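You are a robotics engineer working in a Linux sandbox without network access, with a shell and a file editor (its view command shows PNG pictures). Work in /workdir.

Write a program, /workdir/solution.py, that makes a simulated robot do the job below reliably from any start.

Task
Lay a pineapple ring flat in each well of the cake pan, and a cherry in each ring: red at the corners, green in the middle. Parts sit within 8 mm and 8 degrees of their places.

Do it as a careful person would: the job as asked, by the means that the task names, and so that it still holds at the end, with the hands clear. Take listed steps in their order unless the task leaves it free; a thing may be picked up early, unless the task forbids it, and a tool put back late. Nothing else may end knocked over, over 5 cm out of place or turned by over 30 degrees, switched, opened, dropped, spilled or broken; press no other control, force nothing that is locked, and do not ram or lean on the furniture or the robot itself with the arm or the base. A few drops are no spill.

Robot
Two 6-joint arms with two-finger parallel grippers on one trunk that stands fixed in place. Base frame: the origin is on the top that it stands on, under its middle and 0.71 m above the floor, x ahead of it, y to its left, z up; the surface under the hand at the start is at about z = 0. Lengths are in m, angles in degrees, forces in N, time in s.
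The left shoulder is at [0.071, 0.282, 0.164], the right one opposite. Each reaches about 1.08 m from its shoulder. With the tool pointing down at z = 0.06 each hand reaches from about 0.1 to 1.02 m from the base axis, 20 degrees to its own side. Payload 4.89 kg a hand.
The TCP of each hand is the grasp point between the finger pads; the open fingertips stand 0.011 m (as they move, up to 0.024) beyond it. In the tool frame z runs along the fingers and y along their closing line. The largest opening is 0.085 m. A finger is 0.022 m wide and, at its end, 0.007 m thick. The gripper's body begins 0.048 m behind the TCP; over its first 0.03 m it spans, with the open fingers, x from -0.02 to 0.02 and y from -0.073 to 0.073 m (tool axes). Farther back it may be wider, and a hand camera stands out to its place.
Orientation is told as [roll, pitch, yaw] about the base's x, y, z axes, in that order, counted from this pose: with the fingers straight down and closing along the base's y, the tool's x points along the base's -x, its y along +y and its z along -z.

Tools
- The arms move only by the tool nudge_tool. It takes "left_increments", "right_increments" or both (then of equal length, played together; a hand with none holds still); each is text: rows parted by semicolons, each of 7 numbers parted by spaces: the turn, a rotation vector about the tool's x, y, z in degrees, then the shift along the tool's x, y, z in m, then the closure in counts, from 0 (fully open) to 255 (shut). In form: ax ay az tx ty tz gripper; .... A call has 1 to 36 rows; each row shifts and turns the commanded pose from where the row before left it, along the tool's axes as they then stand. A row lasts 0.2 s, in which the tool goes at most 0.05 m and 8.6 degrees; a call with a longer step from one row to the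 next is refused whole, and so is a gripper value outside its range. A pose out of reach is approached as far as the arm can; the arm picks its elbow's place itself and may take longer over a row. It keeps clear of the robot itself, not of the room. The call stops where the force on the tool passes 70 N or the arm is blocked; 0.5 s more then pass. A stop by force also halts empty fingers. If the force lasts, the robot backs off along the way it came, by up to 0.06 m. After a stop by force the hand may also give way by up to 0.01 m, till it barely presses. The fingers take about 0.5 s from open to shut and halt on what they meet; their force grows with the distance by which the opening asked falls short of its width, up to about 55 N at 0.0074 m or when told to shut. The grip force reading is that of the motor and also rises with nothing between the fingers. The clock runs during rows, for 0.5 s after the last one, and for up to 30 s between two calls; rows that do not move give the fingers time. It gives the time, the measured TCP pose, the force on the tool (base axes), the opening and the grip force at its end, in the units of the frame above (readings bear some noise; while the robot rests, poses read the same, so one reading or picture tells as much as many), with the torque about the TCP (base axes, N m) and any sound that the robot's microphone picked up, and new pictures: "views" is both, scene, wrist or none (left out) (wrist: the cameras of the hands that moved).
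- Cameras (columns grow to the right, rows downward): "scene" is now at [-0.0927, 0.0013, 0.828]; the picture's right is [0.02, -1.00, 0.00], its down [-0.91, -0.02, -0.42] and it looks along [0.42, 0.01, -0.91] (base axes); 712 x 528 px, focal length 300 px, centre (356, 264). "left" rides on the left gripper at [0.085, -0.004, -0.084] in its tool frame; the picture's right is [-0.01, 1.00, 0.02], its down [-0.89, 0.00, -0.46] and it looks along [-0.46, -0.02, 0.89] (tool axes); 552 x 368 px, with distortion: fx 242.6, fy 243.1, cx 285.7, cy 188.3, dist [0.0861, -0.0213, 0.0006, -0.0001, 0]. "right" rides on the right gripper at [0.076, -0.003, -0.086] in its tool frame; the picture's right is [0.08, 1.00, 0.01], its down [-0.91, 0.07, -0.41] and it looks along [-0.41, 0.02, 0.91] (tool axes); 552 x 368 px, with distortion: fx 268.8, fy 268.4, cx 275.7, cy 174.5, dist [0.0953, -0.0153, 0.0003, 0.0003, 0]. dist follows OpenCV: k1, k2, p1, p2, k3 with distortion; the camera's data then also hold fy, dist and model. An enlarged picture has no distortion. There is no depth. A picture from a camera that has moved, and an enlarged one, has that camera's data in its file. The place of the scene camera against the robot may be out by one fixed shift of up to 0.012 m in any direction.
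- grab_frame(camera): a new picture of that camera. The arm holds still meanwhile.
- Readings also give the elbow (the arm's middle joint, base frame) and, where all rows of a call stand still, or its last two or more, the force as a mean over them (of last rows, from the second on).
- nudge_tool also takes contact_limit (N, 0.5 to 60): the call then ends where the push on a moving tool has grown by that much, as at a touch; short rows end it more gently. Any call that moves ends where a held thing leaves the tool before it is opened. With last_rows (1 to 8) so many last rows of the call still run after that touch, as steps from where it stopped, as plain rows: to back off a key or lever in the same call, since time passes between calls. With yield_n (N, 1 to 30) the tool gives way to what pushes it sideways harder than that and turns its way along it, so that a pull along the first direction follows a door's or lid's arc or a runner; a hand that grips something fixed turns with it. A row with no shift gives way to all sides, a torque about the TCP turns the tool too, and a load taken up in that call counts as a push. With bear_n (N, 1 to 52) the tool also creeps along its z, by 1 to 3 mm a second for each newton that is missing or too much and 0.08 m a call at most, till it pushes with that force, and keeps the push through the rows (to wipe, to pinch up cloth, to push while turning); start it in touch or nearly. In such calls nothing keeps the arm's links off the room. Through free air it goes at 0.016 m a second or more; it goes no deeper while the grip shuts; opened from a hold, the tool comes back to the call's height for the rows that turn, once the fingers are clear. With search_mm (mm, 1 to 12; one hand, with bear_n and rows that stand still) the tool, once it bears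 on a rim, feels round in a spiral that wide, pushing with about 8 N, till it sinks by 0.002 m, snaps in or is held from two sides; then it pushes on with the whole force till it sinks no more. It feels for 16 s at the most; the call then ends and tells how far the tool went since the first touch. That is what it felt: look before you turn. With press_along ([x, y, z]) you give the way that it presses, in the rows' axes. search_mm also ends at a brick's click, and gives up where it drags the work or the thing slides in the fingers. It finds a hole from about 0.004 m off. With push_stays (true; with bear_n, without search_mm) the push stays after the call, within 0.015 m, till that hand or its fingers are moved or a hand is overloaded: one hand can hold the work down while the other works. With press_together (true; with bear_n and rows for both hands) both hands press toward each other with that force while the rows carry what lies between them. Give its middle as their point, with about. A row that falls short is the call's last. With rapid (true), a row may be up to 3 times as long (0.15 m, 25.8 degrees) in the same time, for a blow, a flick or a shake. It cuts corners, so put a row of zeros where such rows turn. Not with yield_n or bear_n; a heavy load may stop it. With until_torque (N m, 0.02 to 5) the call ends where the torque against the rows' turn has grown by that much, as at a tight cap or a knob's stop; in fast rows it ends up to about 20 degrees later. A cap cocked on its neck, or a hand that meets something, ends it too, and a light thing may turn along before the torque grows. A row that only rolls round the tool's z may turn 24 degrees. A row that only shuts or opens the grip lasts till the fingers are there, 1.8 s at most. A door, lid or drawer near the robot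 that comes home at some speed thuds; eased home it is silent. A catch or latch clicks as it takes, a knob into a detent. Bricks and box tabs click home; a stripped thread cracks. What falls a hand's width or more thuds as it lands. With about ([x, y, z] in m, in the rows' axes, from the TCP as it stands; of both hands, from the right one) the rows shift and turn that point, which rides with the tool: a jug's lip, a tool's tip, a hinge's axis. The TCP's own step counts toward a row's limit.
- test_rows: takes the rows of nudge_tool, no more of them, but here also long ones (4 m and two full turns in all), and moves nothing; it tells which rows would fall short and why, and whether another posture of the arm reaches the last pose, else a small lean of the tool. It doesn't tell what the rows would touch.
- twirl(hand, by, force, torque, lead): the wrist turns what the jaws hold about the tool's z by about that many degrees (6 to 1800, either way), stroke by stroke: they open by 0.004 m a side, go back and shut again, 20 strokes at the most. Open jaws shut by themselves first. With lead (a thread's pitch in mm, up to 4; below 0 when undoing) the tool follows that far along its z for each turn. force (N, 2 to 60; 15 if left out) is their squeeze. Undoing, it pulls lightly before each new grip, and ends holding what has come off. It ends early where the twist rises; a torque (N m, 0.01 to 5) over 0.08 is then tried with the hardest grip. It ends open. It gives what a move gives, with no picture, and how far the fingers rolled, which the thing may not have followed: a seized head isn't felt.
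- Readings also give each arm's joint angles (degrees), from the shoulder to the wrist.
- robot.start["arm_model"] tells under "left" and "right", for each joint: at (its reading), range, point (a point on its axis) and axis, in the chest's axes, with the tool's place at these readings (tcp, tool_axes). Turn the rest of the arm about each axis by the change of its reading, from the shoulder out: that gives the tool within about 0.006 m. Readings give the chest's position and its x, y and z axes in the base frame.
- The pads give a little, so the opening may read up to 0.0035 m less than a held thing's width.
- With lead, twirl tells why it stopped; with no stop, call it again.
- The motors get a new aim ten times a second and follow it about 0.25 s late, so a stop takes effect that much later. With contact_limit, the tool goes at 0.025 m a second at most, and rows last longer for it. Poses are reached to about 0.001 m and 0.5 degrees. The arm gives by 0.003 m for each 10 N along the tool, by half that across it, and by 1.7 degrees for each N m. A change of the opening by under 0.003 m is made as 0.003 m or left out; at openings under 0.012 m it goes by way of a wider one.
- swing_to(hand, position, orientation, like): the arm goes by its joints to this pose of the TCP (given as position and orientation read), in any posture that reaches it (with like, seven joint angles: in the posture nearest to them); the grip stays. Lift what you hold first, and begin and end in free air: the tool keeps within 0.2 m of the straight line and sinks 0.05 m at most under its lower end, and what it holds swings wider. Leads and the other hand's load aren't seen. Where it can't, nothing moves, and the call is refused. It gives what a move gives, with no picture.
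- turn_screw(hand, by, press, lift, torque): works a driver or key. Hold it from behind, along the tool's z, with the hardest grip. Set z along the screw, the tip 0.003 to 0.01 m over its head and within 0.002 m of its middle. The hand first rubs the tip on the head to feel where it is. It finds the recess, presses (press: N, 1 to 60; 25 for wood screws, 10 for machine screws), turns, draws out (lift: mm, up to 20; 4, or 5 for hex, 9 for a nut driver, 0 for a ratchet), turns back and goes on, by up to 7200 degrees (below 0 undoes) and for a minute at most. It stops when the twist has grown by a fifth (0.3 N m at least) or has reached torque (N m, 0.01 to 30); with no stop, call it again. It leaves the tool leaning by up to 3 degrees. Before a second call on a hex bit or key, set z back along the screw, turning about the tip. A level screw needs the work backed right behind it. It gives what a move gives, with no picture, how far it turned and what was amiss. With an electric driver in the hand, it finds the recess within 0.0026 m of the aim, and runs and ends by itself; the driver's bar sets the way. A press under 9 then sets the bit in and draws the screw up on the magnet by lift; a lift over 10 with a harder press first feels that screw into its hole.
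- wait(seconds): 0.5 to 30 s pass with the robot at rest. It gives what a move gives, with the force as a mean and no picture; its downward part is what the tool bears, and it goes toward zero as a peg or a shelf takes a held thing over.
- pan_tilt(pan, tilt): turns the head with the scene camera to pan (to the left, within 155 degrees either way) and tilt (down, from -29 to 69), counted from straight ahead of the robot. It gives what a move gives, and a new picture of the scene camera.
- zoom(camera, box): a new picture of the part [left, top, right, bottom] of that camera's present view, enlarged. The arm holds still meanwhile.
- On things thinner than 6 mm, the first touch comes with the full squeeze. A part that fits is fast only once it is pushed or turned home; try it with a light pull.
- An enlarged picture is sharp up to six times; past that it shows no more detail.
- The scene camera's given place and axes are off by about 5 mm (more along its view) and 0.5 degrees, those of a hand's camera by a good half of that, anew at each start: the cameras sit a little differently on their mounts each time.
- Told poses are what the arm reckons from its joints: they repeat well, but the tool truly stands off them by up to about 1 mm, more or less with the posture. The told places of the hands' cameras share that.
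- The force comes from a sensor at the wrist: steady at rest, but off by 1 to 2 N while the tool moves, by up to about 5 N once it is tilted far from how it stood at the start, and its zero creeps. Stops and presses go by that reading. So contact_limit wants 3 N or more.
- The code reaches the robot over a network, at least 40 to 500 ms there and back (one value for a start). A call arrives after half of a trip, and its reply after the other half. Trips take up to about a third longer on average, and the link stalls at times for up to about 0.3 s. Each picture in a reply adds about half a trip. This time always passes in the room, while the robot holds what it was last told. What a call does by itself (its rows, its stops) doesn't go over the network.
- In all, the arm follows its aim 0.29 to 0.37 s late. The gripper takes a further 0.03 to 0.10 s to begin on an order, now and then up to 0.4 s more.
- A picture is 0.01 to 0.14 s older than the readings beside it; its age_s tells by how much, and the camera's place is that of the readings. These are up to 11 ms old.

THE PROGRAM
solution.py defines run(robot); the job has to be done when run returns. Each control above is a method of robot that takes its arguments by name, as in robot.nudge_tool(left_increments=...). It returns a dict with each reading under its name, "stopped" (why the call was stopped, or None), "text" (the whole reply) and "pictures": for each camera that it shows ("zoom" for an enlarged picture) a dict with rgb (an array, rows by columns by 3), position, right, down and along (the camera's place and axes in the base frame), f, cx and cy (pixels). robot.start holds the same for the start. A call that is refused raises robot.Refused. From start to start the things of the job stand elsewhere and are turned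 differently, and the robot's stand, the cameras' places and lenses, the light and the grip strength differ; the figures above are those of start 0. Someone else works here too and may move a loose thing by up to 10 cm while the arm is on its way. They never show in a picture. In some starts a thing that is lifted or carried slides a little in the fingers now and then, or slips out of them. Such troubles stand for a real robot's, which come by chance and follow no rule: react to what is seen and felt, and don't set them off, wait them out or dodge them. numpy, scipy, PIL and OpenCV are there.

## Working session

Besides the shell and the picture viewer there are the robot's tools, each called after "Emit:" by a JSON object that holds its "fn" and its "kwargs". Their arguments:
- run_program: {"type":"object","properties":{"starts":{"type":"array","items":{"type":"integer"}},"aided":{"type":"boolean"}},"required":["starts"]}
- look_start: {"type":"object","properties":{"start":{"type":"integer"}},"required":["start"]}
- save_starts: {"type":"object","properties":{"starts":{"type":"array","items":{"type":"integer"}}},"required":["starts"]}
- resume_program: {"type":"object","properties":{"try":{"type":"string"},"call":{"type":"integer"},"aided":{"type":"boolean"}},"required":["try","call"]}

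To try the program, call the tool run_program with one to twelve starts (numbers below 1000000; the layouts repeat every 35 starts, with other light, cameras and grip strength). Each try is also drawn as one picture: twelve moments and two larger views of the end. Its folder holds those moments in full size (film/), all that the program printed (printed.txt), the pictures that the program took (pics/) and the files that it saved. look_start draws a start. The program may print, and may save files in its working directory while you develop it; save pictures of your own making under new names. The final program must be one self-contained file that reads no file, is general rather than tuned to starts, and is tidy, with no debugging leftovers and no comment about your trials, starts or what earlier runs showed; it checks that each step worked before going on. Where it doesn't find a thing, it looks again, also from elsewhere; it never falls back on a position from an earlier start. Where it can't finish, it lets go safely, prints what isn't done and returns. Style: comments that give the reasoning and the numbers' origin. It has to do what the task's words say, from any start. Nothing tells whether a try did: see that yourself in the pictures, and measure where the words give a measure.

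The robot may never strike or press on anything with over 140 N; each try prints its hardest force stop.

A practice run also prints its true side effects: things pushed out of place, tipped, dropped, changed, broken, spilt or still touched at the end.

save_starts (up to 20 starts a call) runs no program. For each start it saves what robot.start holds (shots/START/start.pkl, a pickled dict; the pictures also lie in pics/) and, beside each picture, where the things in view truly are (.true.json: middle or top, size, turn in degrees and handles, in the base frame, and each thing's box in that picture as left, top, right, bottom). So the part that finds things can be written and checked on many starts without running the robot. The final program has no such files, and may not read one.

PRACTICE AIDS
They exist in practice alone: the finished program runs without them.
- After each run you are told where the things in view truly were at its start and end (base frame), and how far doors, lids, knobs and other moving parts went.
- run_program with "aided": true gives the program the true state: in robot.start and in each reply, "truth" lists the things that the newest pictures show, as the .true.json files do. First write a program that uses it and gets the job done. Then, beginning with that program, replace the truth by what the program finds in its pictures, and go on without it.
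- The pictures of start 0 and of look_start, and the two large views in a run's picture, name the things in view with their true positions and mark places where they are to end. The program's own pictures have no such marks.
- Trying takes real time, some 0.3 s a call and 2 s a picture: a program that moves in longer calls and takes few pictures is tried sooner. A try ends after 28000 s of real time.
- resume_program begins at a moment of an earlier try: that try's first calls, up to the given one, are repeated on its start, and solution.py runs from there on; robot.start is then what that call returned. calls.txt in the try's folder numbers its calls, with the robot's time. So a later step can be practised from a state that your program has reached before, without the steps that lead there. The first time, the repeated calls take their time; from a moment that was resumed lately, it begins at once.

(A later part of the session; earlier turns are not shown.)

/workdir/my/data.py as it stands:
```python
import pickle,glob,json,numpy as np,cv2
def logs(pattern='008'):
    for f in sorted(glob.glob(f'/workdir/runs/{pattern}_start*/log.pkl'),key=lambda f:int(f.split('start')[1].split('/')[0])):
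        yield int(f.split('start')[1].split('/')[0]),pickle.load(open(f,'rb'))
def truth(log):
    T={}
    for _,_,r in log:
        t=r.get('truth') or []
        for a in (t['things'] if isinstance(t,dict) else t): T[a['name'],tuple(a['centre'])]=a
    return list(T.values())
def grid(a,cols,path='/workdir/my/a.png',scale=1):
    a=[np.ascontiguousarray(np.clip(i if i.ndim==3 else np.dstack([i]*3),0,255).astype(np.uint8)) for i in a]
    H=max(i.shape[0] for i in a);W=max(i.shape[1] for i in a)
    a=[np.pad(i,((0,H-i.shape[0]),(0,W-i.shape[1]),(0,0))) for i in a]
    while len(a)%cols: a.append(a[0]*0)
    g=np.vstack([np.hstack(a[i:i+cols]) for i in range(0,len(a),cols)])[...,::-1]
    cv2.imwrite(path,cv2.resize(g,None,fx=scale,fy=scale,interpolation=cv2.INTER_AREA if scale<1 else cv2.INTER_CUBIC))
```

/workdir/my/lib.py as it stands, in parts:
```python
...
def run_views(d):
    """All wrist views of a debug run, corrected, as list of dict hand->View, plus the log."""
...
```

```bash
cd /workdir/my; sed -n 401,900p p4_job.py
```

```text
                continue
            self.failed_lifts = 0
            self.lay(well, grasp.laying)

    def withdraw(self):
        """Put back what is still held, and take both hands up and away."""
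        if load := self.load:
            self.load, above = None, raised(load.origin, HOVER)
            load.arm.move([raised(load.arm.pose, max(above[2] - load.arm.pose[2], 0))], stride=0.012)
            load.arm.move(self.way_to(load.arm, above), stride=0.03)
            load.arm.touch_down(load.origin)
        for arm in self.arms:
            if arm.pose[2] < 0.09:
                arm.move([], opening=arm.opening + 0.005)
                arm.move([raised(arm.pose, 0.09 - arm.pose[2])], stride=0.015)
        for arm in self.arms if self.room else ():
            self.park(arm)

    def not_done(self):
        if not self.pan:
            return ["all of it"]
        return [f"{len(self.open_wells(kind))} x {NAMES[kind]}" for kind in KINDS if self.open_wells(kind)]


def run(robot):
    job = Job(robot)
    idle_rounds = 0
    while idle_rounds < 4 and job.surveys < 16:
        tries = len(job.tried)
        try:
            job.survey()
            job.work(patient=idle_rounds < 2)
            job.inspect_pan()
            job.withdraw()
            if not job.not_done():
                print("Done: each well holds its ring and its cherry.")
                return
        except (Trouble, robot.Refused) as trouble:
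            print("Looking again:", trouble)
            job.withdraw()
        idle_rounds = idle_rounds + 1 if len(job.tried) == tries else 0
    print("Not in place:", ", ".join(job.not_done()))
```

```bash
cd /workdir/my; cat zz_debug.py; cat zz_drop.py; cat lib.py; cat ev.sh; cat sum.py; ls /workdir/runs | tail -30; ls /workdir/runs/018_1
```

```text
import pickle as _pk, time as _time, traceback as _tb
_run = run
DROP=None; SEED=0
def run(robot):
    out=open('dbg.txt','w'); log=[]; st={'truth':[], 'tests':0,'clock':0,'drops':0}; rng=np.random.default_rng(int(robot.start['left_position'][0]*1e4)%9973+SEED)
    def say(*a): print('%6.1f'%st['clock'],*a,file=out,flush=True)
    f=lambda v,k=1e3,n=1:np.round(np.asarray(v,float)*k,n).tolist()
    class R:
        start=robot.start; Refused=robot.Refused
        def __getattr__(s,name):
            def call(**k):
                j=st.get('job'); drop=False
                if DROP and name=='nudge_tool' and j and j.load and st['drops']<DROP[2]:
                    key=j.load.arm.name+'_increments'; rows=[x.split() for x in k.get(key,'').split(';')]
                    if key in k and sum(np.hypot(float(x[3]),float(x[4])) for x in rows)>.12 and rng.random()<DROP[not j.load.part.is_ring]:
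                        n=len(rows)-2; m=int(rng.integers(0,n)) if rng.random()<.3 else int(rng.integers(max(n-9,0),n-2))
                        for x in rows[m:]: x[6]=str(max(int(x[6])-14,0))
                        k[key]='; '.join(' '.join(x) for x in rows[:m+2]); drop=True; st['drops']+=1
                r=getattr(robot,name)(**k)
                if drop: r=dict(r,stopped='DROP injected: the held thing left the tool')
                if name=='test_rows':
                    st['tests']+=1
                    if 'fall short' in r['text']: say('  test:',r['text'][:150].replace('\n',' '))
                    return r
                st['clock']=r.get('clock',st['clock'])
                if r.get('stopped'): say('  STOP',r['stopped'])
                if 'sound' in r.get('text','') or 'thud' in r.get('text',''): say('  SOUND',[l for l in r['text'].split('\n') if 'sound' in l or 'thud' in l])
                if r.get('pictures'):
                    st['truth']=r.get('truth') or []
                    q=dict(r); q['pictures']={c:{a:b for a,b in p.items() if a!='rgb'} for c,p in r['pictures'].items()}; log.append(q)
                return r
            return call
    def terr(p):
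        T=[t for t in st['truth'] if t['name']==NAMES[p.kind]]
        if not T: return ''
        t=min(T,key=lambda t:np.linalg.norm(p.place-t['centre'])); return 'err %s ttilt %s'%(f(p.place-t['centre']),t['tilt'])
    def show(p): return '%s %s r%.1f h%.1f tilt%.1f s%.2f %s'%(p.kind,f(p.place),p.radius*1e3,p.height*1e3,p.tilt,p.support,terr(p))
    def perr(p):
        T=[t for t in st['truth'] if 'pan' in t['name']]
        return 'pan %s yaw%.1f pitch%.1f'%(f(p.centre),p.yaw,p.pitch*1e3)+(' err %s'%f(p.centre-[*T[0]['centre'][:2],T[0]['foot_top_z'][1]]) if T else '')
    undo=[]
    def wrap(cls,name,after):
        if not hasattr(cls,name): return
        old=getattr(cls,name); undo.append((cls,name,old))
        def new(s,*a,**k):
            if cls is Job: st['job']=s
            try: r=old(s,*a,**k)
            except Trouble as e: say('TROUBLE in',name,'pic',len(log)-1,e); raise
            after(s,a,r); return r
        setattr(cls,name,new)
    wrap(Job,'calibrate_camera',lambda s,a,r:say('cal',a[0].name,f(a[0].mount_error),perr(r),'sugar %.2f'%a[0].sugar_tint))
    wrap(Job,'take_stock',lambda s,a,r:say('stock depth %.1f'%(s.depth*1e3),perr(s.pan),[round(float(d),3) for n,d in s.room.edges],*['\n        '+show(p)+' seat %s'%s.seat_of(p) for p in s.parts]))
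    wrap(Job,'plan',lambda s,a,r:say('PLAN',a[0].kind,'well',a[1],r.arm.name,'take',f(r.approach[-1],1,3),'lay',f(r.laying,1),'aside',f(r.in_hand[0]),'clr',f(r.clearance),'tests',st['tests']))
    wrap(Job,'centre_ring',lambda s,a,r:say('CENTRED',show(a[0]),'->',show(s.parts[-1]),'off %.1f'%(1e3*apart(s.pan.wells,s.parts[-1].place).min())))
    wrap(Job,'find_again',lambda s,a,r:say('  seen pic',len(log)-1,show(r)))
    wrap(Job,'grip',lambda s,a,r:say('  grip',a[0].read('width'),a[0].read('grasp_force'),a[0].read('contact_force'),st.pop('pinch',None)))
    wrap(Arm,'pinch',lambda s,a,r:st.setdefault('pinch',[]).append('%.1f:%.1f'%(s.opening*1e3,r)))
    wrap(Load,'check',lambda s,a,r:say('  held pic',len(log)-1,show(s.part),'in hand',f(s.in_hand),'F',s.arm.read('grasp_force')))
    wrap(Job,'follow_pan',lambda s,a,r:say('     pan s%.2f'%r,perr(s.pan)))
    wrap(Arm,'touch_down',lambda s,a,r:say('  touch',r and round(r*1e3,1),'F',s.read('contact_force'),'miss',f(s.read('position')-a[0][:3]),'lean',a[0][4],'depth %.1f'%(st['job'].depth*1e3)))
    wrap(Arm,'settle',lambda s,a,r:(say('  settle miss',f(s.read('position')-a[0][:3]))))
    wrap(Job,'inspect_pan',lambda s,a,r:say('inspect pic',len(log)-1,*['\n        '+show(p)+' seat %s'%s.seat_of(p) for p in s.parts]))
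    wrap(Job,'lay',lambda s,a,r:say('  laid',show(s.parts[-1]),'off %.1f'%(1e3*apart(s.pan.wells,s.parts[-1].place).min()),'seat',s.seat_of(s.parts[-1])))
    t0=_time.process_time(); t1=_time.time()
    try: _run(R())
    except Exception: say(_tb.format_exc()); raise
    finally:
        for c,n,o in undo: setattr(c,n,o)
        j=st.get('job'); say('cpu %.0f wall %.0f pics %d'%(_time.process_time()-t0,_time.time()-t1,len(log)))
        start={k:v for k,v in robot.start.items() if k!='pictures'}
        _pk.dump(dict(start=start,log=log,mount={a.name:a.mount_error for a in j.arms} if j else None,pan=j.pan.values if j and j.pan else None,room=(j.room.edges,j.room.taken) if j and j.room else None),open('dbg.pkl','wb'))
DROP=(.5,.45,7); SEED=1
import glob
for _f in sorted(glob.glob('/workdir/my/p[0-9]_*.py')): exec(compile(open(_f).read(),_f,'exec'))
from data import *
import time
np.set_printoptions(precision=2,suppress=True,linewidth=170)
class Fake:
    def __init__(s,start): s.start=start
def views_of(log,hand,tag,arm=None):
    arm=arm or Arm(Fake(log[0][2]),hand); out=[]
    for t,h,r in log:
        if t==tag and hand in r['pictures']:
            arm.reply=r; out.append(View(r['pictures'][hand],arm))
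    return arm,out
def draw(view,parts,k=1):
    im=cv2.resize(view.picture['rgb'],None,fx=k,fy=k,interpolation=cv2.INTER_CUBIC)
    for _,P,_,vis in parts:
        for p,v in zip((view.project(P)+.5)*k-.5,vis):
            if v: cv2.circle(im,tuple(np.rint(p).astype(int).tolist()),0 if k<2 else 1,(0,255,255),-1)
    return im
def run_views(d):
    """All wrist views of a debug run, corrected, as list of dict hand->View, plus the log."""
    D=pickle.load(open(f'/workdir/runs/{d}/dbg.pkl','rb'))
    F=sorted(glob.glob(f'/workdir/runs/{d}/pics/*.png'),key=lambda f:int(f.split('/')[-1].split('_')[0])); N=sorted({int(f.split('/')[-1].split('_')[0]) for f in F})[1:]
    arms={h:Arm(Fake(D['start']),h) for h in ('left','right')}
    def get(i,h=None):
        r=D['log'][i]; h=h or list(r['pictures'])[0]
        p=dict(r['pictures'][h],rgb=cv2.imread(f'/workdir/runs/{d}/pics/{N[i]:03d}_{h}.png')[...,::-1].copy())
        if h not in arms: return View(p)
        arms[h].reply=r; arms[h].mount_error=D['mount'][h]; return View(p,arms[h])
    return D,get
import re,sys
def crop(v,p,r=45,k=3,im=None):
    c=np.clip(np.rint(v.project(np.array(p,float))),0,[551,367]).astype(int); im=np.pad(v.picture['rgb'] if im is None else im,((r,r),(r,r),(0,0)))
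    return cv2.resize(im[c[1]:c[1]+2*r,c[0]:c[0]+2*r],None,fx=k,fy=k,interpolation=cv2.INTER_CUBIC)
def lines(d): return open(f'/workdir/runs/{d}/dbg.txt').read().split('\n')
def label(im,t): cv2.putText(im,str(t),(3,14),0,.45,(255,255,255),1); return im
#!/bin/sh
# events with context: ev.sh RUN_start [before] [after]
grep -v "^        .*s0.9\|^        .*s1.00\|pan s[01]\.[06-9]\|test:\|took \|TROUBLE in \(take\|lay\|carry\) .*slipped" /workdir/runs/$1/dbg.txt | sed 's/the force on the tool changed.*/CONTACT/; s/; the commanded pose.*//' | grep -B${2:-4} -A${3:-3} "TROUBLE\|STOP\|SOUND\|Traceback" | cut -c1-190
import re,sys,glob
for f in sorted(glob.glob(f'/workdir/runs/{sys.argv[1]}_*/dbg.txt')):
    L=open(f).read().split('\n'); o=[];R=[]
    for k,l in enumerate(L):
        if 'PLAN' in l: m='-'; lean=re.search(r'lay \[.*?, (\d+)',l).group(1)
        if 'settle' in l: m=re.search(r'\[(.*?), (.*?),',l).expand(r'\1,\2')
        if 'laid red' in l or 'laid green' in l: o.append('%s°(L%s %s)'%((re.search(r'ttilt (\d+)',l) or [0,'?'])[1],lean,m))
        if 'laid ring' in l: R.append(re.search(r'off ([\d.]+)',l).group(1))
    print(f.split('/')[-2],'rings',' '.join(R),'|',' '.join(o),'|',L[-2][:40])
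014_start29
014_start3
014_start35
014_start7
014_start70
014_start9
015_start0
015_start35
015_start7
015_start70
015_start9
016_start0
016_start19
016_start2
016_start25
016_start3
016_start7
016_start70
016_start9
017_start25
017_start3
017_start7
017_start70
017_start9
018_start1
018_start10
018_start4
018_start5
018_start6
018_start8ls: cannot access '/workdir/runs/018_1': No such file or directory
```

View /workdir/start0/pics/000_scene.png

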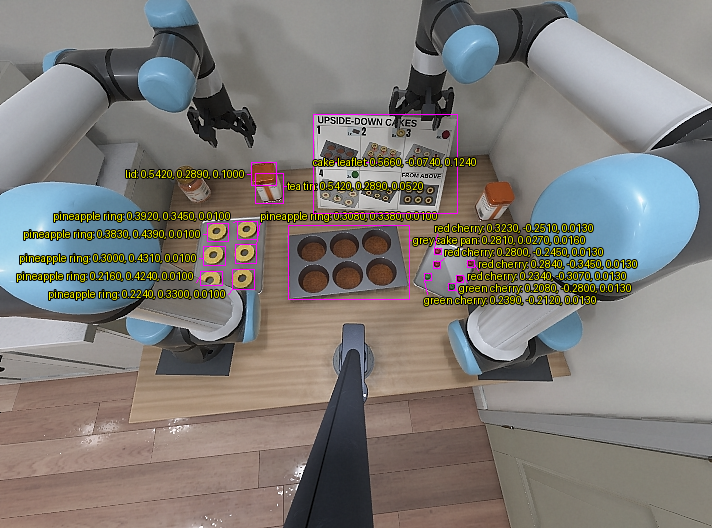

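```bash
cd /workdir/my; for s in 1 8; do echo == $s; tail -42 ../runs/018_start$s/dbg.txt | cut -c1-260; tail -6 ../runs/018_start$s/calls.txt | cut -c1-300; done
```

```text
== 1
        red [485.6, 284.1, 46.8] r10.1 h17.2 tilt0.0 s0.56 err [132.6, 199.1, 39.8] ttilt 0 seat None
1471.5 PLAN red well 1 left take [0.478, 0.282, 0.113, -165.0, 40.0] lay [-120.0, 40.0] aside -6.0 clr 10.0 tests 128
1495.0 TROUBLE in find_again pic 210 a red cherry is not where it was
1502.8 Traceback (most recent call last):
  File "solution.py", line 1262, in run
    job.work(patient=idle_rounds < 2)
    ~~~~~~~~^^^^^^^^^^^^^^^^^^^^^^^^^
  File "solution.py", line 1228, in work
    self.take(part, grasp)
    ~~~~~~~~~^^^^^^^^^^^^^
  File "solution.py", line 1125, in take
    seen = self.find_again(on_tray if abs(part.foot - on_tray.foot) < 0.004 and part.tilt < 8 else part, views[0])
  File "solution.py", line 1321, in new
    try: r=old(s,*a,**k)
           ~~~^^^^^^^^^^
  File "solution.py", line 1036, in find_again
    raise Trouble(f"a {NAMES[part.kind]} is not where it was")
<run_path>.Trouble: a red cherry is not where it was

During handling of the above exception, another exception occurred:

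Traceback (most recent call last):
  File "solution.py", line 1339, in run
    try: _run(R())
         ~~~~^^^^^
  File "solution.py", line 1270, in run
    job.withdraw()
    ~~~~~~~~~~~~^^
  File "solution.py", line 1247, in withdraw
    self.park(arm)
    ~~~~~~~~~^^^^^
  File "solution.py", line 1055, in park
    self.go(arm, mirrored(PARKED, arm), opening=WIDEST)
    ~~~~~~~^^^^^^^^^^^^^^^^^^^^^^^^^^^^^^^^^^^^^^^^^^^^
  File "solution.py", line 1051, in go
    arm.follow(self.way_to(arm, goal), **options)
    ~~~~~~~~~~^^^^^^^^^^^^^^^^^^^^^^^^^^^^^^^^^^^
  File "solution.py", line 144, in follow
    raise Trouble(stopped)
<run_path>.Trouble: the left arm fell short

1502.8 cpu 425 wall 2089 pics 211
521 1471.5 s nudge_tool
522 1487.5 s test_rows
523 1487.7 s test_rows
524 1495.0 s nudge_tool
525 1495.2 s test_rows
526 1502.8 s nudge_tool
== 8
1440.9 Traceback (most recent call last):
  File "solution.py", line 1263, in run
    job.inspect_pan()
    ~~~~~~~~~~~~~~~^^
  File "solution.py", line 1321, in new
    try: r=old(s,*a,**k)
           ~~~^^^^^^^^^^
  File "solution.py", line 998, in inspect_pan
    views = self.look_over_pan(self.arms[int(self.pan.centre[1] > 0)], self.pan)
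  File "solution.py", line 942, in look_over_pan
    self.go(arm, poses[np.argmin(self.room.cost(arm, poses) + 10 * apart(spots, pan.centre))], look=True)
    ~~~~~~~^^^^^^^^^^^^^^^^^^^^^^^^^^^^^^^^^^^^^^^^^^^^^^^^^^^^^^^^^^^^^^^^^^^^^^^^^^^^^^^^^^^^^^^^^^^^^^
  File "solution.py", line 1051, in go
    arm.follow(self.way_to(arm, goal), **options)
    ~~~~~~~~~~^^^^^^^^^^^^^^^^^^^^^^^^^^^^^^^^^^^
  File "solution.py", line 144, in follow
    raise Trouble(stopped)
<run_path>.Trouble: the left arm fell short

During handling of the above exception, another exception occurred:

Traceback (most recent call last):
  File "solution.py", line 1339, in run
    try: _run(R())
         ~~~~^^^^^
  File "solution.py", line 1270, in run
    job.withdraw()
    ~~~~~~~~~~~~^^
  File "solution.py", line 1247, in withdraw
    self.park(arm)
    ~~~~~~~~~^^^^^
  File "solution.py", line 1055, in park
    self.go(arm, mirrored(PARKED, arm), opening=WIDEST)
    ~~~~~~~^^^^^^^^^^^^^^^^^^^^^^^^^^^^^^^^^^^^^^^^^^^^
  File "solution.py", line 1051, in go
    arm.follow(self.way_to(arm, goal), **options)
    ~~~~~~~~~~^^^^^^^^^^^^^^^^^^^^^^^^^^^^^^^^^^^
  File "solution.py", line 144, in follow
    raise Trouble(stopped)
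<run_path>.Trouble: the left arm fell short

1440.9 cpu 397 wall 2052 pics 197
504 1426.3 s test_rows
505 1430.6 s nudge_tool
506 1430.7 s test_rows
507 1435.7 s nudge_tool
508 1435.8 s test_rows
509 1440.9 s nudge_tool
```

```bash
cd /workdir/my; cat > t13.py <<'E'
from lib import *
for d in ('018_start1','018_start8'):
    D,get=run_views(d)
    for i in range(len(D['log'])-16,len(D['log'])):
        r=D['log'][i]
        print(d,i,r['clock'],list(r['pictures']),r['left_position'],r['left_orientation'],r['left_joint angles'],r['stopped'])
    print(D['log'][-1]['text'][:1500])
    print(D['log'][-2]['text'][:600])
E
python3 t13.py; ./ev.sh 018_start8 3 2 | head -150
```

```text
018_start1 195 1367.3 ['right', 'left'] [0.3041, 0.1798, 0.3815] [0.3, 35.2, 0.3] [14.9, -5.2, 0.0, 88.2, 48.6, 81.6, 12.5] None
018_start1 196 1369.3 ['right', 'left'] [0.3041, 0.2791, 0.3798] [0.0, 35.2, -0.1] [1.0, -11.3, 0.0, 93.3, 46.8, 89.5, 0.7] None
018_start1 197 1393.4 ['left'] [0.3218, -0.0233, 0.1703] [-0.1, -0.2, -130.1] [44.2, 6.2, 0.0, 110.2, 116.3, 89.8, -85.9] None
018_start1 198 1397.5 ['left'] [0.3249, -0.0234, 0.1701] [-0.1, 0.4, -40.2] [44.0, 6.6, 0.0, 109.6, 115.8, 89.9, 3.9] None
018_start1 199 1401.7 ['left'] [0.3251, -0.0233, 0.1707] [0.3, 0.3, 50.0] [44.0, 6.5, 0.0, 109.7, 115.9, 89.7, 94.0] None
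018_start1 200 1405.0 ['left'] [0.3243, -0.0236, 0.1004] [0.3, 0.4, 0.0] [44.1, 11.9, 0.0, 115.1, 126.6, 89.9, 44.1] None
018_start1 201 1427.2 ['right', 'left'] [0.4565, 0.2384, 0.35] [0.1, 0.4, 0.0] [6.7, -10.2, 0.0, 98.7, 88.1, 90.0, 6.7] None
018_start1 202 1429.6 ['right', 'left'] [0.4571, 0.1383, 0.3498] [0.1, 0.4, 0.0] [19.3, -3.0, 0.0, 92.4, 89.0, 89.9, 19.3] None
018_start1 203 1431.7 ['right', 'left'] [0.3869, 0.1883, 0.3507] [0.1, 0.4, 0.0] [15.8, -15.3, 0.0, 102.5, 86.8, 90.0, 15.8] None
018_start1 204 1434.1 ['right', 'left'] [0.307, 0.1383, 0.3818] [0.0, 35.5, -0.2] [19.8, -1.6, 0.0, 84.9, 49.4, 78.8, 16.2] None
018_start1 205 1436.2 ['right', 'left'] [0.3074, 0.2382, 0.3799] [0.0, 35.5, -0.2] [7.0, -8.5, 0.0, 91.1, 47.3, 86.1, 5.5] None
018_start1 206 1459.9 ['left'] [0.3262, -0.0255, 0.17] [0.2, 0.1, -129.8] [44.2, 6.7, 0.0, 109.7, 116.6, 90.1, -85.6] None
018_start1 207 1464.0 ['left'] [0.3254, -0.024, 0.17] [-0.1, -0.1, -39.8] [44.1, 6.5, 0.0, 109.9, 116.5, 89.9, 4.2] None
018_start1 208 1468.2 ['left'] [0.3255, -0.024, 0.1698] [-0.1, -0.1, 50.4] [44.2, 6.6, 0.0, 109.9, 116.5, 90.1, 94.6] None
018_start1 209 1471.5 ['left'] [0.3253, -0.0245, 0.1007] [-0.1, -0.2, 0.1] [44.2, 11.9, 0.0, 115.4, 127.5, 90.0, 44.2] None
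018_start1 210 1495.0 ['left'] [0.4764, 0.2822, 0.1165] [0.9, 40.4, -164.3] [8.9, 4.1, 0.0, 148.7, 190.9, 104.8, -160.9] None
clock: 1495.0
left_position: [0.4764, 0.2822, 0.1165]
left_orientation: [0.9, 40.4, -164.3]
left_contact_force: [-0.5, -0.5, 12.0]
left_mean force: [-0.16, -0.23, 11.06]
left_ft_torque: [-0.21, -0.06, -0.02]
left_width: 0.0307
left_grasp_force: 0.8
left_joint angles: [8.9, 4.1, 0.0, 148.7, 190.9, 104.8, -160.9]
left_elbow: [0.0889, 0.408, 0.5879]
right_position: [0.4602, -0.2213, 0.5503]
right_orientation: [0.5, 0.3, 0.1]
right_contact_force: [0.8, 0.1, 0.1]
right_mean force: [0.86, 0.02, 0.29]
right_ft_torque: [-0.03, 0.15, 0.01]
right_width: 0.0851
right_grasp_force: 0.1
right_joint angles: [8.7, -1.1, 0.0, 59.8, 58.4, 89.5, 8.6]
right_elbow: [0.051, -0.414, 0.5888]
left joints allow a turn about the tool's z of: [10.0, -330.0]
chest position: [-0.0, 0.0001, 0.164]
chest axes: [[1.0, 0.0, 0.0002], [0.0, 1.0, 0.0001], [-0.0002, -0.0001, 1.0]]
head pan, tilt: [-5.3, 59.9]
clock: 1471.5
left_position: [0.3253, -0.0245, 0.1007]
left_orientation: [-0.1, -0.2, 0.1]
left_contact_force: [-0.4, -0.3, 0.8]
left_mean force: [-0.64, -0.26, 0.61]
left_ft_torque: [0.01, -0.07, 0.0]
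left_width: 0.0851
left_grasp_force: 0.0
left_joint angles: [44.2, 11.9, 0.0, 115.4, 127.5, 90.0, 44.2]
left_elbow: [0.118, 0.3539, 0.58]
right_position: [0.4603, -0.2212, 0.5502]
right_orientation: [0.5, 0.3, 0.1]
right_contact_force: [0.9, 0.0, 0.2]
right_mean force: [0.85, -0.01, 0.34]
right_ft_torque: [-0.01, 0.16, 0.02]
right_width: 0.0851
right_grasp_force: 0.1
right_joint angles: [8.7, -1
018_start8 181 1339.3 ['right'] [0.4609, 0.2185, 0.5494] [0.2, 0.3, -0.3] [9.4, -0.7, 0.0, 59.6, 58.5, 90.2, 9.2] None
018_start8 182 1341.3 ['right'] [0.461, 0.2186, 0.5494] [0.2, 0.3, -0.2] [9.4, -0.7, 0.0, 59.6, 58.5, 90.2, 9.1] None
018_start8 183 1352.5 ['right'] [0.461, 0.2185, 0.5494] [0.2, 0.3, -0.3] [9.4, -0.7, 0.0, 59.6, 58.5, 90.2, 9.1] None
018_start8 184 1356.4 ['right'] [0.461, 0.2186, 0.5494] [0.2, 0.3, -0.2] [9.4, -0.7, 0.0, 59.6, 58.5, 90.2, 9.1] None
018_start8 185 1358.3 ['right'] [0.461, 0.2186, 0.5494] [0.2, 0.3, -0.2] [9.4, -0.7, 0.0, 59.6, 58.5, 90.2, 9.1] None
018_start8 186 1375.7 ['right'] [0.461, 0.2186, 0.5494] [0.2, 0.3, -0.2] [9.4, -0.7, 0.0, 59.6, 58.5, 90.2, 9.1] None
018_start8 187 1379.1 ['right'] [0.461, 0.2186, 0.5494] [0.2, 0.3, -0.2] [9.4, -0.7, 0.0, 59.6, 58.5, 90.2, 9.1] None
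018_start8 188 1381.1 ['right'] [0.461, 0.2186, 0.5494] [0.2, 0.3, -0.2] [9.4, -0.7, 0.0, 59.6, 58.5, 90.2, 9.1] None
018_start8 189 1393.6 ['right'] [0.461, 0.2185, 0.5494] [0.2, 0.3, -0.3] [9.4, -0.7, 0.0, 59.6, 58.5, 90.2, 9.1] None
018_start8 190 1396.7 ['right'] [0.4611, 0.2185, 0.5494] [0.2, 0.3, -0.2] [9.4, -0.7, 0.0, 59.6, 58.5, 90.2, 9.2] None
018_start8 191 1398.6 ['right'] [0.461, 0.2186, 0.5494] [0.2, 0.3, -0.2] [9.4, -0.7, 0.0, 59.6, 58.5, 90.2, 9.1] None
018_start8 192 1412.0 ['right'] [0.461, 0.2186, 0.5494] [0.2, 0.3, -0.2] [9.4, -0.7, 0.0, 59.6, 58.5, 90.2, 9.1] None
018_start8 193 1416.1 ['right'] [0.4609, 0.2187, 0.5494] [0.2, 0.3, -0.2] [9.4, -0.8, 0.0, 59.6, 58.5, 90.2, 9.1] None
018_start8 194 1418.2 ['right'] [0.461, 0.2186, 0.5494] [0.2, 0.3, -0.2] [9.4, -0.7, 0.0, 59.6, 58.5, 90.2, 9.1] None
018_start8 195 1426.2 ['right'] [0.461, 0.2185, 0.5494] [0.2, 0.3, -0.3] [9.4, -0.7, 0.0, 59.6, 58.5, 90.2, 9.1] None
018_start8 196 1435.7 ['left'] [0.2661, -0.1213, 0.1691] [-0.4, -0.1, -130.3] [55.7, 14.8, 0.0, 99.8, 114.3, 89.8, -74.6] None
clock: 1435.7
left_position: [0.2661, -0.1213, 0.1691]
left_orientation: [-0.4, -0.1, -130.3]
left_contact_force: [0.9, -0.4, -0.4]
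left_mean force: [0.71, -0.58, -0.58]
left_ft_torque: [0.07, 0.13, 0.0]
left_width: 0.0851
left_grasp_force: 0.1
left_joint angles: [55.7, 14.8, 0.0, 99.8, 114.3, 89.8, -74.6]
left_elbow: [0.1149, 0.3268, 0.5749]
right_position: [0.4568, -0.2201, 0.5518]
right_orientation: [-0.3, -0.3, 0.1]
right_contact_force: [0.0, -0.4, -1.4]
right_mean force: [-0.03, -0.43, -1.43]
right_ft_torque: [0.02, -0.07, 0.01]
right_width: 0.0851
right_grasp_force: 0.0
right_joint angles: [9.4, -1.6, 0.0, 60.1, 58.9, 90.3, 9.3]
right_elbow: [0.0471, -0.4149, 0.5889]
left joints allow a turn about the tool's z of: [100.0, -250.0]
chest position: [-0.0001, 0.0001, 0.1639]
chest axes: [[1.0, 0.0, 0.0], [0.0, 1.0, 0.0], [0.0, 0.0, 1.0]]
head pan, tilt: [-3.0, 65.9]
clock: 1426.2
left_position: [0.461, 0.2185, 0.5494]
left_orientation: [0.2, 0.3, -0.3]
left_contact_force: [0.3, -0.7, -0.5]
left_mean force: [0.17, -0.35, -0.38]
left_ft_torque: [0.11, 0.03, 0.01]
left_width: 0.0851
left_grasp_force: 0.1
left_joint angles: [9.4, -0.7, 0.0, 59.6, 58.5, 90.2, 9.1]
left_elbow: [0.0529, 0.4141, 0.5888]
right_position: [0.2249, -0.1159, 0.0985]
right_orientation: [-0.3, 9.7, 14.9]
right_contact_force: [-0.5, -0.6, -0.6]
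right_mean force: [-0.78, -0.26, -0.52]
right_ft_torque: [0.04, -0.1, 0.01]
right_width: 0.0697
right_grasp_force: 0.0
right_joint angles: [36.3,
  53.9   STOP stopped in row 15 (right hand): CONTACT
  53.9   touch 22.4 F [-0.4  0.2  1. ] miss [-0.3, -0.5, 13.1] lean 0.0 depth 29.5
  56.1 cal right [2.5, -0.3, -1.2, -0.7, 0.7, 0.3] pan [269.6, -123.1, 22.4] yaw82.7 pitch88.7 err [-1.4, -0.1, -0.6] sugar 0.00
  82.6   STOP stopped in row 15 (left hand): CONTACT
  82.6   touch 22.6 F [ 0.2 -0.3  0.9] miss [0.5, -0.6, 15.3] lean 0.0 depth 29.5
  84.9 cal left [-1.2, -1.8, 0.2, 5.3, -0.7, -0.9] pan [269.9, -122.1, 22.6] yaw82.5 pitch88.7 err [-1.1, 0.9, -0.4] sugar 0.11
--
  84.9 PLAN ring well 0 left take [0.338, 0.126, 0.067, 0.0, 0.0] lay [0.0, 0.0] aside 0.0 clr 10.0 tests 13
 104.0   seen pic 15 ring [339.5, 127.2, 2.1] r27.4 h11.7 tilt0.0 s1.00 err [0.5, 0.2, -0.9] ttilt 0
 106.0   seen pic 16 ring [339.2, 127.3, 2.1] r27.5 h11.7 tilt0.0 s0.95 err [0.2, 0.3, -0.9] ttilt 0
 109.6   STOP stopped in row 15 (left hand): CONTACT
 109.6   touch -3.2 F [0.2 0.  1.2] miss [-0.0, -0.2, 3.1] lean 0.0 depth 26.3
 118.6   grip 0.0531 2.6 [-0.2 -0.1 -0.4] ['55.1:0.0', '54.5:0.0', '53.8:0.1', '53.1:2.6']
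 120.9   held pic 17 ring [337.4, 127.1, 50.5] r27.4 h11.4 tilt1.1 s0.73 err [-1.6, 0.1, 0.5] ttilt 0 in hand [1.1, -0.2, 15.7] F 2.5
 123.7   STOP DROP injected: the held thing left the tool
 123.7 TROUBLE in check pic 18 a pineapple ring slipped out
 177.1 inspect pic 27 
        ring [318.6, -130.1, -0.3] r27.5 h11.4 tilt16.7 s0.57 err [-5.4, -85.1, -3.3] ttilt 0 seat 2
--
 177.1 PLAN ring well 0 left take [0.259, 0.159, 0.07, 0.0, 0.0] lay [0.0, 0.0] aside 0.0 clr 10.0 tests 21
 195.8   seen pic 28 ring [260.1, 159.6, 2.5] r27.2 h11.4 tilt0.0 s1.00 err [0.1, 0.6, -0.5] ttilt 0
 197.8   seen pic 29 ring [259.6, 159.7, 2.5] r27.3 h11.4 tilt0.0 s0.89 err [-0.4, 0.7, -0.5] ttilt 0
 201.6   STOP stopped in row 15 (left hand): CONTACT
 201.6   touch -3.2 F [ 0.1 -0.3  1.2] miss [0.6, -0.6, 2.4] lean 0.0 depth 25.7
 212.6   grip 0.0529 4.8 [ 0.2  0.1 -0.2] ['55.1:0.0', '54.5:0.0', '53.8:0.0', '53.1:0.0', '52.5:4.8']
 214.9   held pic 30 ring [259.0, 158.6, 51.5] r27.3 h11.4 tilt0.9 s0.71 err [-2.0, 0.6, 0.5] ttilt 0 in hand [1.1, -0.1, 15.5] F 4.5
 217.5   STOP DROP injected: the held thing left the tool
 217.5 TROUBLE in check pic 31 a pineapple ring slipped out
 271.9 inspect pic 40 
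 271.9 stock depth 25.7 pan [269.8, -122.1, 22.5] yaw82.5 pitch88.7 err [-1.2, 0.9, -0.5] [0.607, 0.67, 0.472] 
--
 271.9 PLAN ring well 0 left take [0.18, 0.192, 0.068, -90.0, 10.0] lay [-90.0, 10.0] aside -3.0 clr 10.0 tests 29
 292.4   seen pic 41 ring [180.5, 191.4, 2.5] r27.3 h11.4 tilt0.0 s1.00 err [-0.5, -0.6, -0.5] ttilt 0
 294.4   seen pic 42 ring [180.8, 191.5, 2.5] r27.4 h11.4 tilt0.0 s0.92 err [-0.2, -0.5, -0.5] ttilt 0
 298.1   STOP stopped in row 15 (left hand): CONTACT
 298.1   touch -3.2 F [ 0.6 -0.6  1.1] miss [0.0, 0.2, 3.2] lean 10.0 depth 25.7
 307.1   grip 0.0536 1.7 [ 0.2 -0.2 -0.3] ['55.1:0.0', '54.5:0.2', '53.8:0.0', '53.1:1.7']
 309.4   held pic 43 ring [180.3, 191.4, 49.3] r27.4 h11.4 tilt0.3 s0.80 err [-0.7, -0.6, -0.7] ttilt 0 in hand [-3.5, 0.1, 17.2] F 1.9
 313.2   STOP DROP injected: the held thing left the tool
 313.2 TROUBLE in check pic 44 a pineapple ring slipped out
 367.7 inspect pic 53 
 367.7 stock depth 25.7 pan [269.9, -121.9, 22.5] yaw82.5 pitch88.7 err [-1.1, 1.1, -0.5] [0.607, 0.673, 0.472] 
 388.0 PLAN ring well 0 right take [0.265, -0.092, 0.095, 0.0, 0.0] lay [0.0, 0.0] aside 0.0 clr 10.0 tests 38
 392.4   seen pic 54 ring [264.8, -93.0, 30.2] r27.2 h11.4 tilt0.7 s1.00 err [-1.2, 0.0, 1.2] ttilt 0
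 394.4   seen pic 55 ring [264.3, -93.1, 30.2] r27.2 h11.4 tilt0.7 s0.85 err [-1.7, -0.1, 1.2] ttilt 0
 398.8   STOP stopped in row 18 (right hand): CONTACT
 398.8   touch 22.4 F [ 0.9 -0.8 -0.4] miss [-0.0, -0.2, 0.9] lean 0.0 depth 25.7
 411.8   grip 0.0531 4.5 [ 0.  -0.1 -0.9] ['55.5:0.1', '54.8:0.0', '54.1:0.2', '53.5:0.0', '52.8:0.4', '52.1:4.5']
 414.0   held pic 56 ring [264.6, -92.5, 77.3] r27.5 h11.4 tilt1.2 s0.70 err [-1.4, 0.5, 0.3] ttilt 0 in hand [0.7, 0.5, 15.9] F 4.4
 416.9   held pic 57 ring [301.7, -215.7, 47.8] r27.5 h11.4 tilt1.5 s0.72 err [-2.3, 0.3, 0.8] ttilt 0 in hand [1.3, 0.3, 15.6] F 4.3
 418.6   held pic 58 ring [302.1, -216.3, 34.8] r27.5 h11.4 tilt1.3 s0.75 err [-1.9, 0.7, 0.8] ttilt 0 in hand [0.8, 0.6, 15.4] F 4.6
 421.7   STOP stopped in row 12 (right hand): CONTACT
 421.7   touch 16.3 F [-0.3  0.4  0.4] miss [-0.1, -0.0, -0.2] lean 0.0 depth 25.7
 428.0   seen pic 59 ring [304.6, -212.8, 2.5] r27.1 h11.4 tilt0.0 s1.00 err [-0.4, 0.2, -0.5] ttilt 0
--
 432.5 PLAN ring well 1 left take [0.373, 0.21, 0.068, -75.0, 10.0] lay [-75.0, 10.0] aside -3.0 clr 10.0 tests 42
 437.9   seen pic 60 ring [373.4, 210.1, 2.5] r27.2 h11.4 tilt0.0 s0.98 err [-0.6, 0.1, -0.5] ttilt 0
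 439.9   seen pic 61 ring [373.5, 210.2, 2.5] r27.4 h11.4 tilt0.0 s0.92 err [-0.5, 0.2, -0.5] ttilt 0
 443.6   STOP stopped in row 15 (left hand): CONTACT
 443.6   touch -3.5 F [0.4 0.2 0.4] miss [0.2, -0.1, 2.5] lean 10.0 depth 25.7
 454.5   grip 0.0529 4.3 [ 0.   0.  -0.7] ['55.1:0.0', '54.5:0.1', '53.8:0.2', '53.1:0.0', '52.5:4.3']
 456.8   held pic 62 ring [373.3, 210.2, 49.1] r27.4 h11.4 tilt0.6 s0.80 err [-0.7, 0.2, -0.9] ttilt 0 in hand [-3.2, 0.0, 17.3] F 4.2
 461.0   STOP DROP injected: the held thing left the tool
 461.0 TROUBLE in check pic 63 a pineapple ring slipped out
 512.5 inspect pic 72 
 512.5 stock depth 25.7 pan [270.0, -122.1, 22.5] yaw82.5 pitch88.7 err [-1.0, 0.9, -0.5] [0.607, 0.676, 0.475] 
        ring [294.3, 242.5, 3.9] r27.3 h11.4 tilt4.0 s0.88 err [-0.7, -0.5, 0.9] ttilt 0 seat None 
        ring [215.6, 274.6, 3.6] r27.3 h11.4 tilt6.0 s0.87 err [-0.4, -1.4, 0.6] ttilt 0 seat None 
 536.1   seen pic 73 ring [229.8, -24.3, 16.3] r26.9 h11.4 tilt1.0 s1.00 err [-1.2, -0.3, 1.3] ttilt 0
 542.4   STOP stopped in row 28 (right hand): CONTACT
 542.4   touch 20.4 F [-0.2 -0.3  1. ] miss [0.4, -0.0, 4.1] lean 0.0 depth 25.7
 548.8   seen pic 74 ring [242.5, -23.5, 2.5] r29.0 h11.4 tilt0.0 s1.00 err [0.5, 5.5, -0.5] ttilt 0
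 548.8 CENTRED ring [230.3, -23.5, 16.3] r27.1 h11.4 tilt1.0 s0.98 err [-8.7, 4.5, 1.3] ttilt 0 -> ring [242.5, -23.5, 2.5] r29.0 h11.4 tilt0.0 s1.00 err [0.5, 5.5, -0.5] ttilt 0 off 7.6
 550.8   seen pic 75 ring [243.6, -23.0, 2.5] r29.8 h11.4 tilt0.0 s1.00 err [1.6, 6.0, -0.5] ttilt 0
 555.4   STOP stopped in row 19 (right hand): CONTACT
 555.4   touch 20.4 F [ 0.6  0.  -0.3] miss [0.1, 0.7, 17.9] lean 0.0 depth 25.7
 559.5   STOP stopped in row 3 (right hand): the held thing left the tool
 559.5 TROUBLE in centre_ring pic 76 stopped in row 3 (right hand): the held thing left the tool
 613.1 inspect pic 85 
 613.1 stock depth 25.7 pan [269.9, -122.2, 22.5] yaw82.5 pitch88.7 err [-1.1, 0.8, -0.5] [0.607, 0.673, 0.472] 
        ring [294.1, 242.6, 4.3] r27.2 h11.4 tilt2.9 s0.89 err [-0.9, -0.4, 1.3] ttilt 0 seat None 
 637.1   seen pic 86 ring [233.4, -35.6, 16.5] r27.0 h11.4 tilt0.6 s1.00 err [-1.6, -0.6, 1.5] ttilt 0
 643.6   STOP stopped in row 29 (right hand): CONTACT
 643.6   touch 20.3 F [-0.6  0.   0.7] miss [0.4, 0.9, 3.8] lean 0.0 depth 25.7
 649.8   seen pic 87 ring [242.6, -24.6, 2.5] r28.9 h11.4 tilt0.0 s0.98 err [1.6, 5.4, -0.5] ttilt 0
--
 654.3 PLAN ring well 1 left take [0.294, 0.242, 0.07, -60.0, 20.0] lay [-60.0, 20.0] aside -6.0 clr 10.0 tests 61
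 659.1   seen pic 88 ring [294.0, 243.0, 2.5] r27.4 h11.4 tilt0.0 s1.00 err [-1.0, 0.0, -0.5] ttilt 0
 661.1   seen pic 89 ring [294.0, 242.8, 2.5] r27.4 h11.4 tilt0.0 s1.00 err [-1.0, -0.2, -0.5] ttilt 0
 664.7   STOP stopped in row 14 (left hand): CONTACT
 664.7   touch -3.3 F [ 0.  -0.7  1. ] miss [0.6, -0.7, 3.1] lean 20.0 depth 25.7
 671.8   grip 0.0541 3.2 [ 0.2 -1.  -0.3] ['55.1:0.0', '54.5:1.2', '53.8:3.2']
 674.0   held pic 90 ring [293.6, 242.7, 50.2] r27.4 h11.5 tilt1.4 s0.82 err [-0.4, -0.3, -0.8] ttilt 1 in hand [-5.7, -0.5, 16.2] F 2.9
 676.0   STOP DROP injected: the held thing left the tool
 676.0 TROUBLE in check pic 91 a pineapple ring slipped out
 730.7 inspect pic 100 
 730.7 stock depth 25.7 pan [269.8, -122.3, 22.5] yaw82.5 pitch88.7 err [-1.2, 0.7, -0.5] [0.607, 0.676, 0.472] 
        ring [284.6, 181.8, 2.9] r26.8 h11.5 tilt1.2 s0.85 err [-1.4, 0.8, -0.1] ttilt 0 seat None 
 754.4   seen pic 101 ring [237.5, -29.3, 16.9] r26.9 h11.5 tilt0.9 s1.00 err [-1.5, -0.3, 1.9] ttilt 0
 760.4   STOP stopped in row 27 (right hand): CONTACT
 760.4   touch 20.4 F [ 0.2 -0.1  0.7] miss [0.1, 0.3, 3.5] lean 0.0 depth 25.7
 764.9   seen pic 102 ring [242.7, -23.6, 2.5] r29.0 h11.5 tilt0.0 s1.00 err [1.7, 6.4, -0.5] ttilt 0
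 764.9 CENTRED ring [237.9, -28.7, 16.9] r26.9 h11.5 tilt0.9 s0.99 err [-1.1, -0.7, 1.9] ttilt 0 -> ring [242.7, -23.6, 2.5] r29.0 h11.5 tilt0.0 s1.00 err [1.7, 6.4, -0.5] ttilt 0 off 7.8
 767.0   seen pic 103 ring [243.9, -22.7, 2.5] r29.8 h11.5 tilt0.0 s0.97 err [2.9, 7.3, -0.5] ttilt 0
 771.5   STOP stopped in row 19 (right hand): CONTACT
 771.5   touch 20.7 F [ 0.5 -0.6  0.6] miss [0.7, 0.5, 18.2] lean 0.0 depth 25.7
 777.9   seen pic 104 ring [235.9, -30.4, 2.5] r29.0 h11.5 tilt0.0 s0.93 err [-5.1, -0.4, -0.5] ttilt 0
--
 782.4 PLAN ring well 1 left take [0.285, 0.182, 0.067, -60.0, 0.0] lay [-60.0, 0.0] aside 0.0 clr 10.0 tests 73
 787.0   seen pic 105 ring [285.3, 181.2, 2.5] r27.2 h11.5 tilt0.0 s0.98 err [-0.7, 0.2, -0.5] ttilt 0
 789.0   seen pic 106 ring [285.2, 181.4, 2.5] r27.4 h11.5 tilt0.0 s0.85 err [-0.8, 0.4, -0.5] ttilt 0
 792.6   STOP stopped in row 15 (left hand): CONTACT
 792.6   touch -3.3 F [-0.2 -0.7  1.4] miss [-0.1, -0.2, 1.5] lean 0.0 depth 25.7
 799.5   grip 0.0541 2.9 [-0.3 -0.9  0.5] ['55.1:0.1', '54.5:1.2', '53.8:2.9']
 801.8   held pic 107 ring [284.6, 181.9, 52.8] r27.3 h11.5 tilt1.9 s0.65 err [-1.4, 0.9, 0.8] ttilt 0 in hand [1.0, 0.1, 14.3] F 2.8
 805.0   STOP DROP injected: the held thing left the tool
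 805.0 TROUBLE in check pic 108 a pineapple ring slipped out
 859.4 inspect pic 117 
        ring [242.3, -40.3, 29.0] r27.1 h11.5 tilt0.9 s0.88 err [-0.7, -0.3, 2.0] ttilt 0 seat None
--
 877.9 PLAN ring well 1 right take [0.242, -0.04, 0.093, 45.0, 0.0] lay [45.0, 0.0] aside 0.0 clr 10.0 tests 82
 882.4   seen pic 118 ring [241.8, -41.1, 29.0] r27.0 h11.5 tilt0.9 s0.98 err [-1.2, -1.1, 2.0] ttilt 0
 884.3   seen pic 119 ring [241.1, -41.8, 29.0] r27.1 h11.5 tilt0.9 s0.83 err [-1.9, -1.8, 2.0] ttilt 0
 888.1   STOP stopped in row 15 (right hand): CONTACT
 888.1   touch 22.4 F [ 0.1 -0.3 -0.2] miss [0.6, 0.0, 3.1] lean 0.0 depth 25.8
 901.0   grip 0.0529 4.0 [-0.1 -0.7 -0.6] ['55.5:0.0', '54.8:0.2', '54.1:0.0', '53.5:0.1', '52.8:0.0', '52.1:4.0']
 903.2   held pic 120 ring [240.9, -41.3, 74.4] r27.5 h11.5 tilt1.3 s0.62 err [-1.1, -1.3, 0.4] ttilt 1 in hand [1.3, 0.2, 16.0] F 4.1
 905.1   STOP DROP injected: the held thing left the tool
 905.1 TROUBLE in check pic 121 a pineapple ring slipped out
 957.6 inspect pic 130 
 957.6 stock depth 25.8 pan [270.0, -122.1, 22.5] yaw82.5 pitch88.7 err [-1.0, 0.9, -0.5] [0.61, 0.673, 0.469] 
--
 957.6 PLAN ring well 1 left take [0.215, 0.274, 0.07, -90.0, 20.0] lay [-90.0, 20.0] aside -6.0 clr 10.0 tests 90
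 976.5   seen pic 131 ring [215.1, 275.4, 2.5] r27.3 h11.5 tilt0.0 s0.96 err [-0.9, -0.6, -0.5] ttilt 0
 978.5   seen pic 132 ring [214.9, 275.6, 2.5] r27.5 h11.5 tilt0.0 s0.91 err [-1.1, -0.4, -0.5] ttilt 0
 981.9   STOP stopped in row 14 (left hand): CONTACT
 981.9   touch -3.4 F [ 0.2 -1.2  1.2] miss [0.5, -0.9, 3.3] lean 20.0 depth 25.8
 990.9   grip 0.0536 3.6 [-0.4 -1.5 -0.5] ['55.5:0.1', '54.8:0.1', '54.1:1.3', '53.5:3.6']
--
1220.8 PLAN red well 4 right take [0.332, -0.395, 0.073, 45.0, 0.0] lay [45.0, 0.0] aside 0.0 clr 10.0 tests 109
1225.2   seen pic 164 red [331.1, -393.4, 5.1] r9.1 h16.8 tilt0.0 s0.88 err [-0.9, 0.6, -0.9] ttilt 0
1227.2   seen pic 165 red [331.0, -393.5, 5.1] r9.2 h16.8 tilt0.0 s0.91 err [-1.0, 0.5, -0.9] ttilt 0
1231.1   STOP stopped in row 16 (right hand): CONTACT
1231.1   touch 0.3 F [ 0.2 -0.5  0.4] miss [0.1, -0.5, 7.0] lean 0.0 depth 25.8
1243.6   grip 0.0179 2.4 [ 0.1 -1.3 -0.5] ['19.4:0.1', '19.1:0.0', '18.7:0.5', '18.4:0.0', '18.1:0.4', '17.7:2.4']
--
1259.7   settle miss [-0.7, 0.4, -0.3]
1264.5   laid red [323.2, -45.3, 5.1] r9.5 h16.8 tilt0.0 s0.00 err [0.2, -1.3, -0.9] ttilt 0 off 4.9 seat 4
1266.9   seen pic 170 ring [230.9, -34.4, 16.7] r26.9 h11.5 tilt0.9 s1.00 err [-1.1, -0.4, 1.7] ttilt 0
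1273.0   STOP stopped in row 27 (right hand): CONTACT
```

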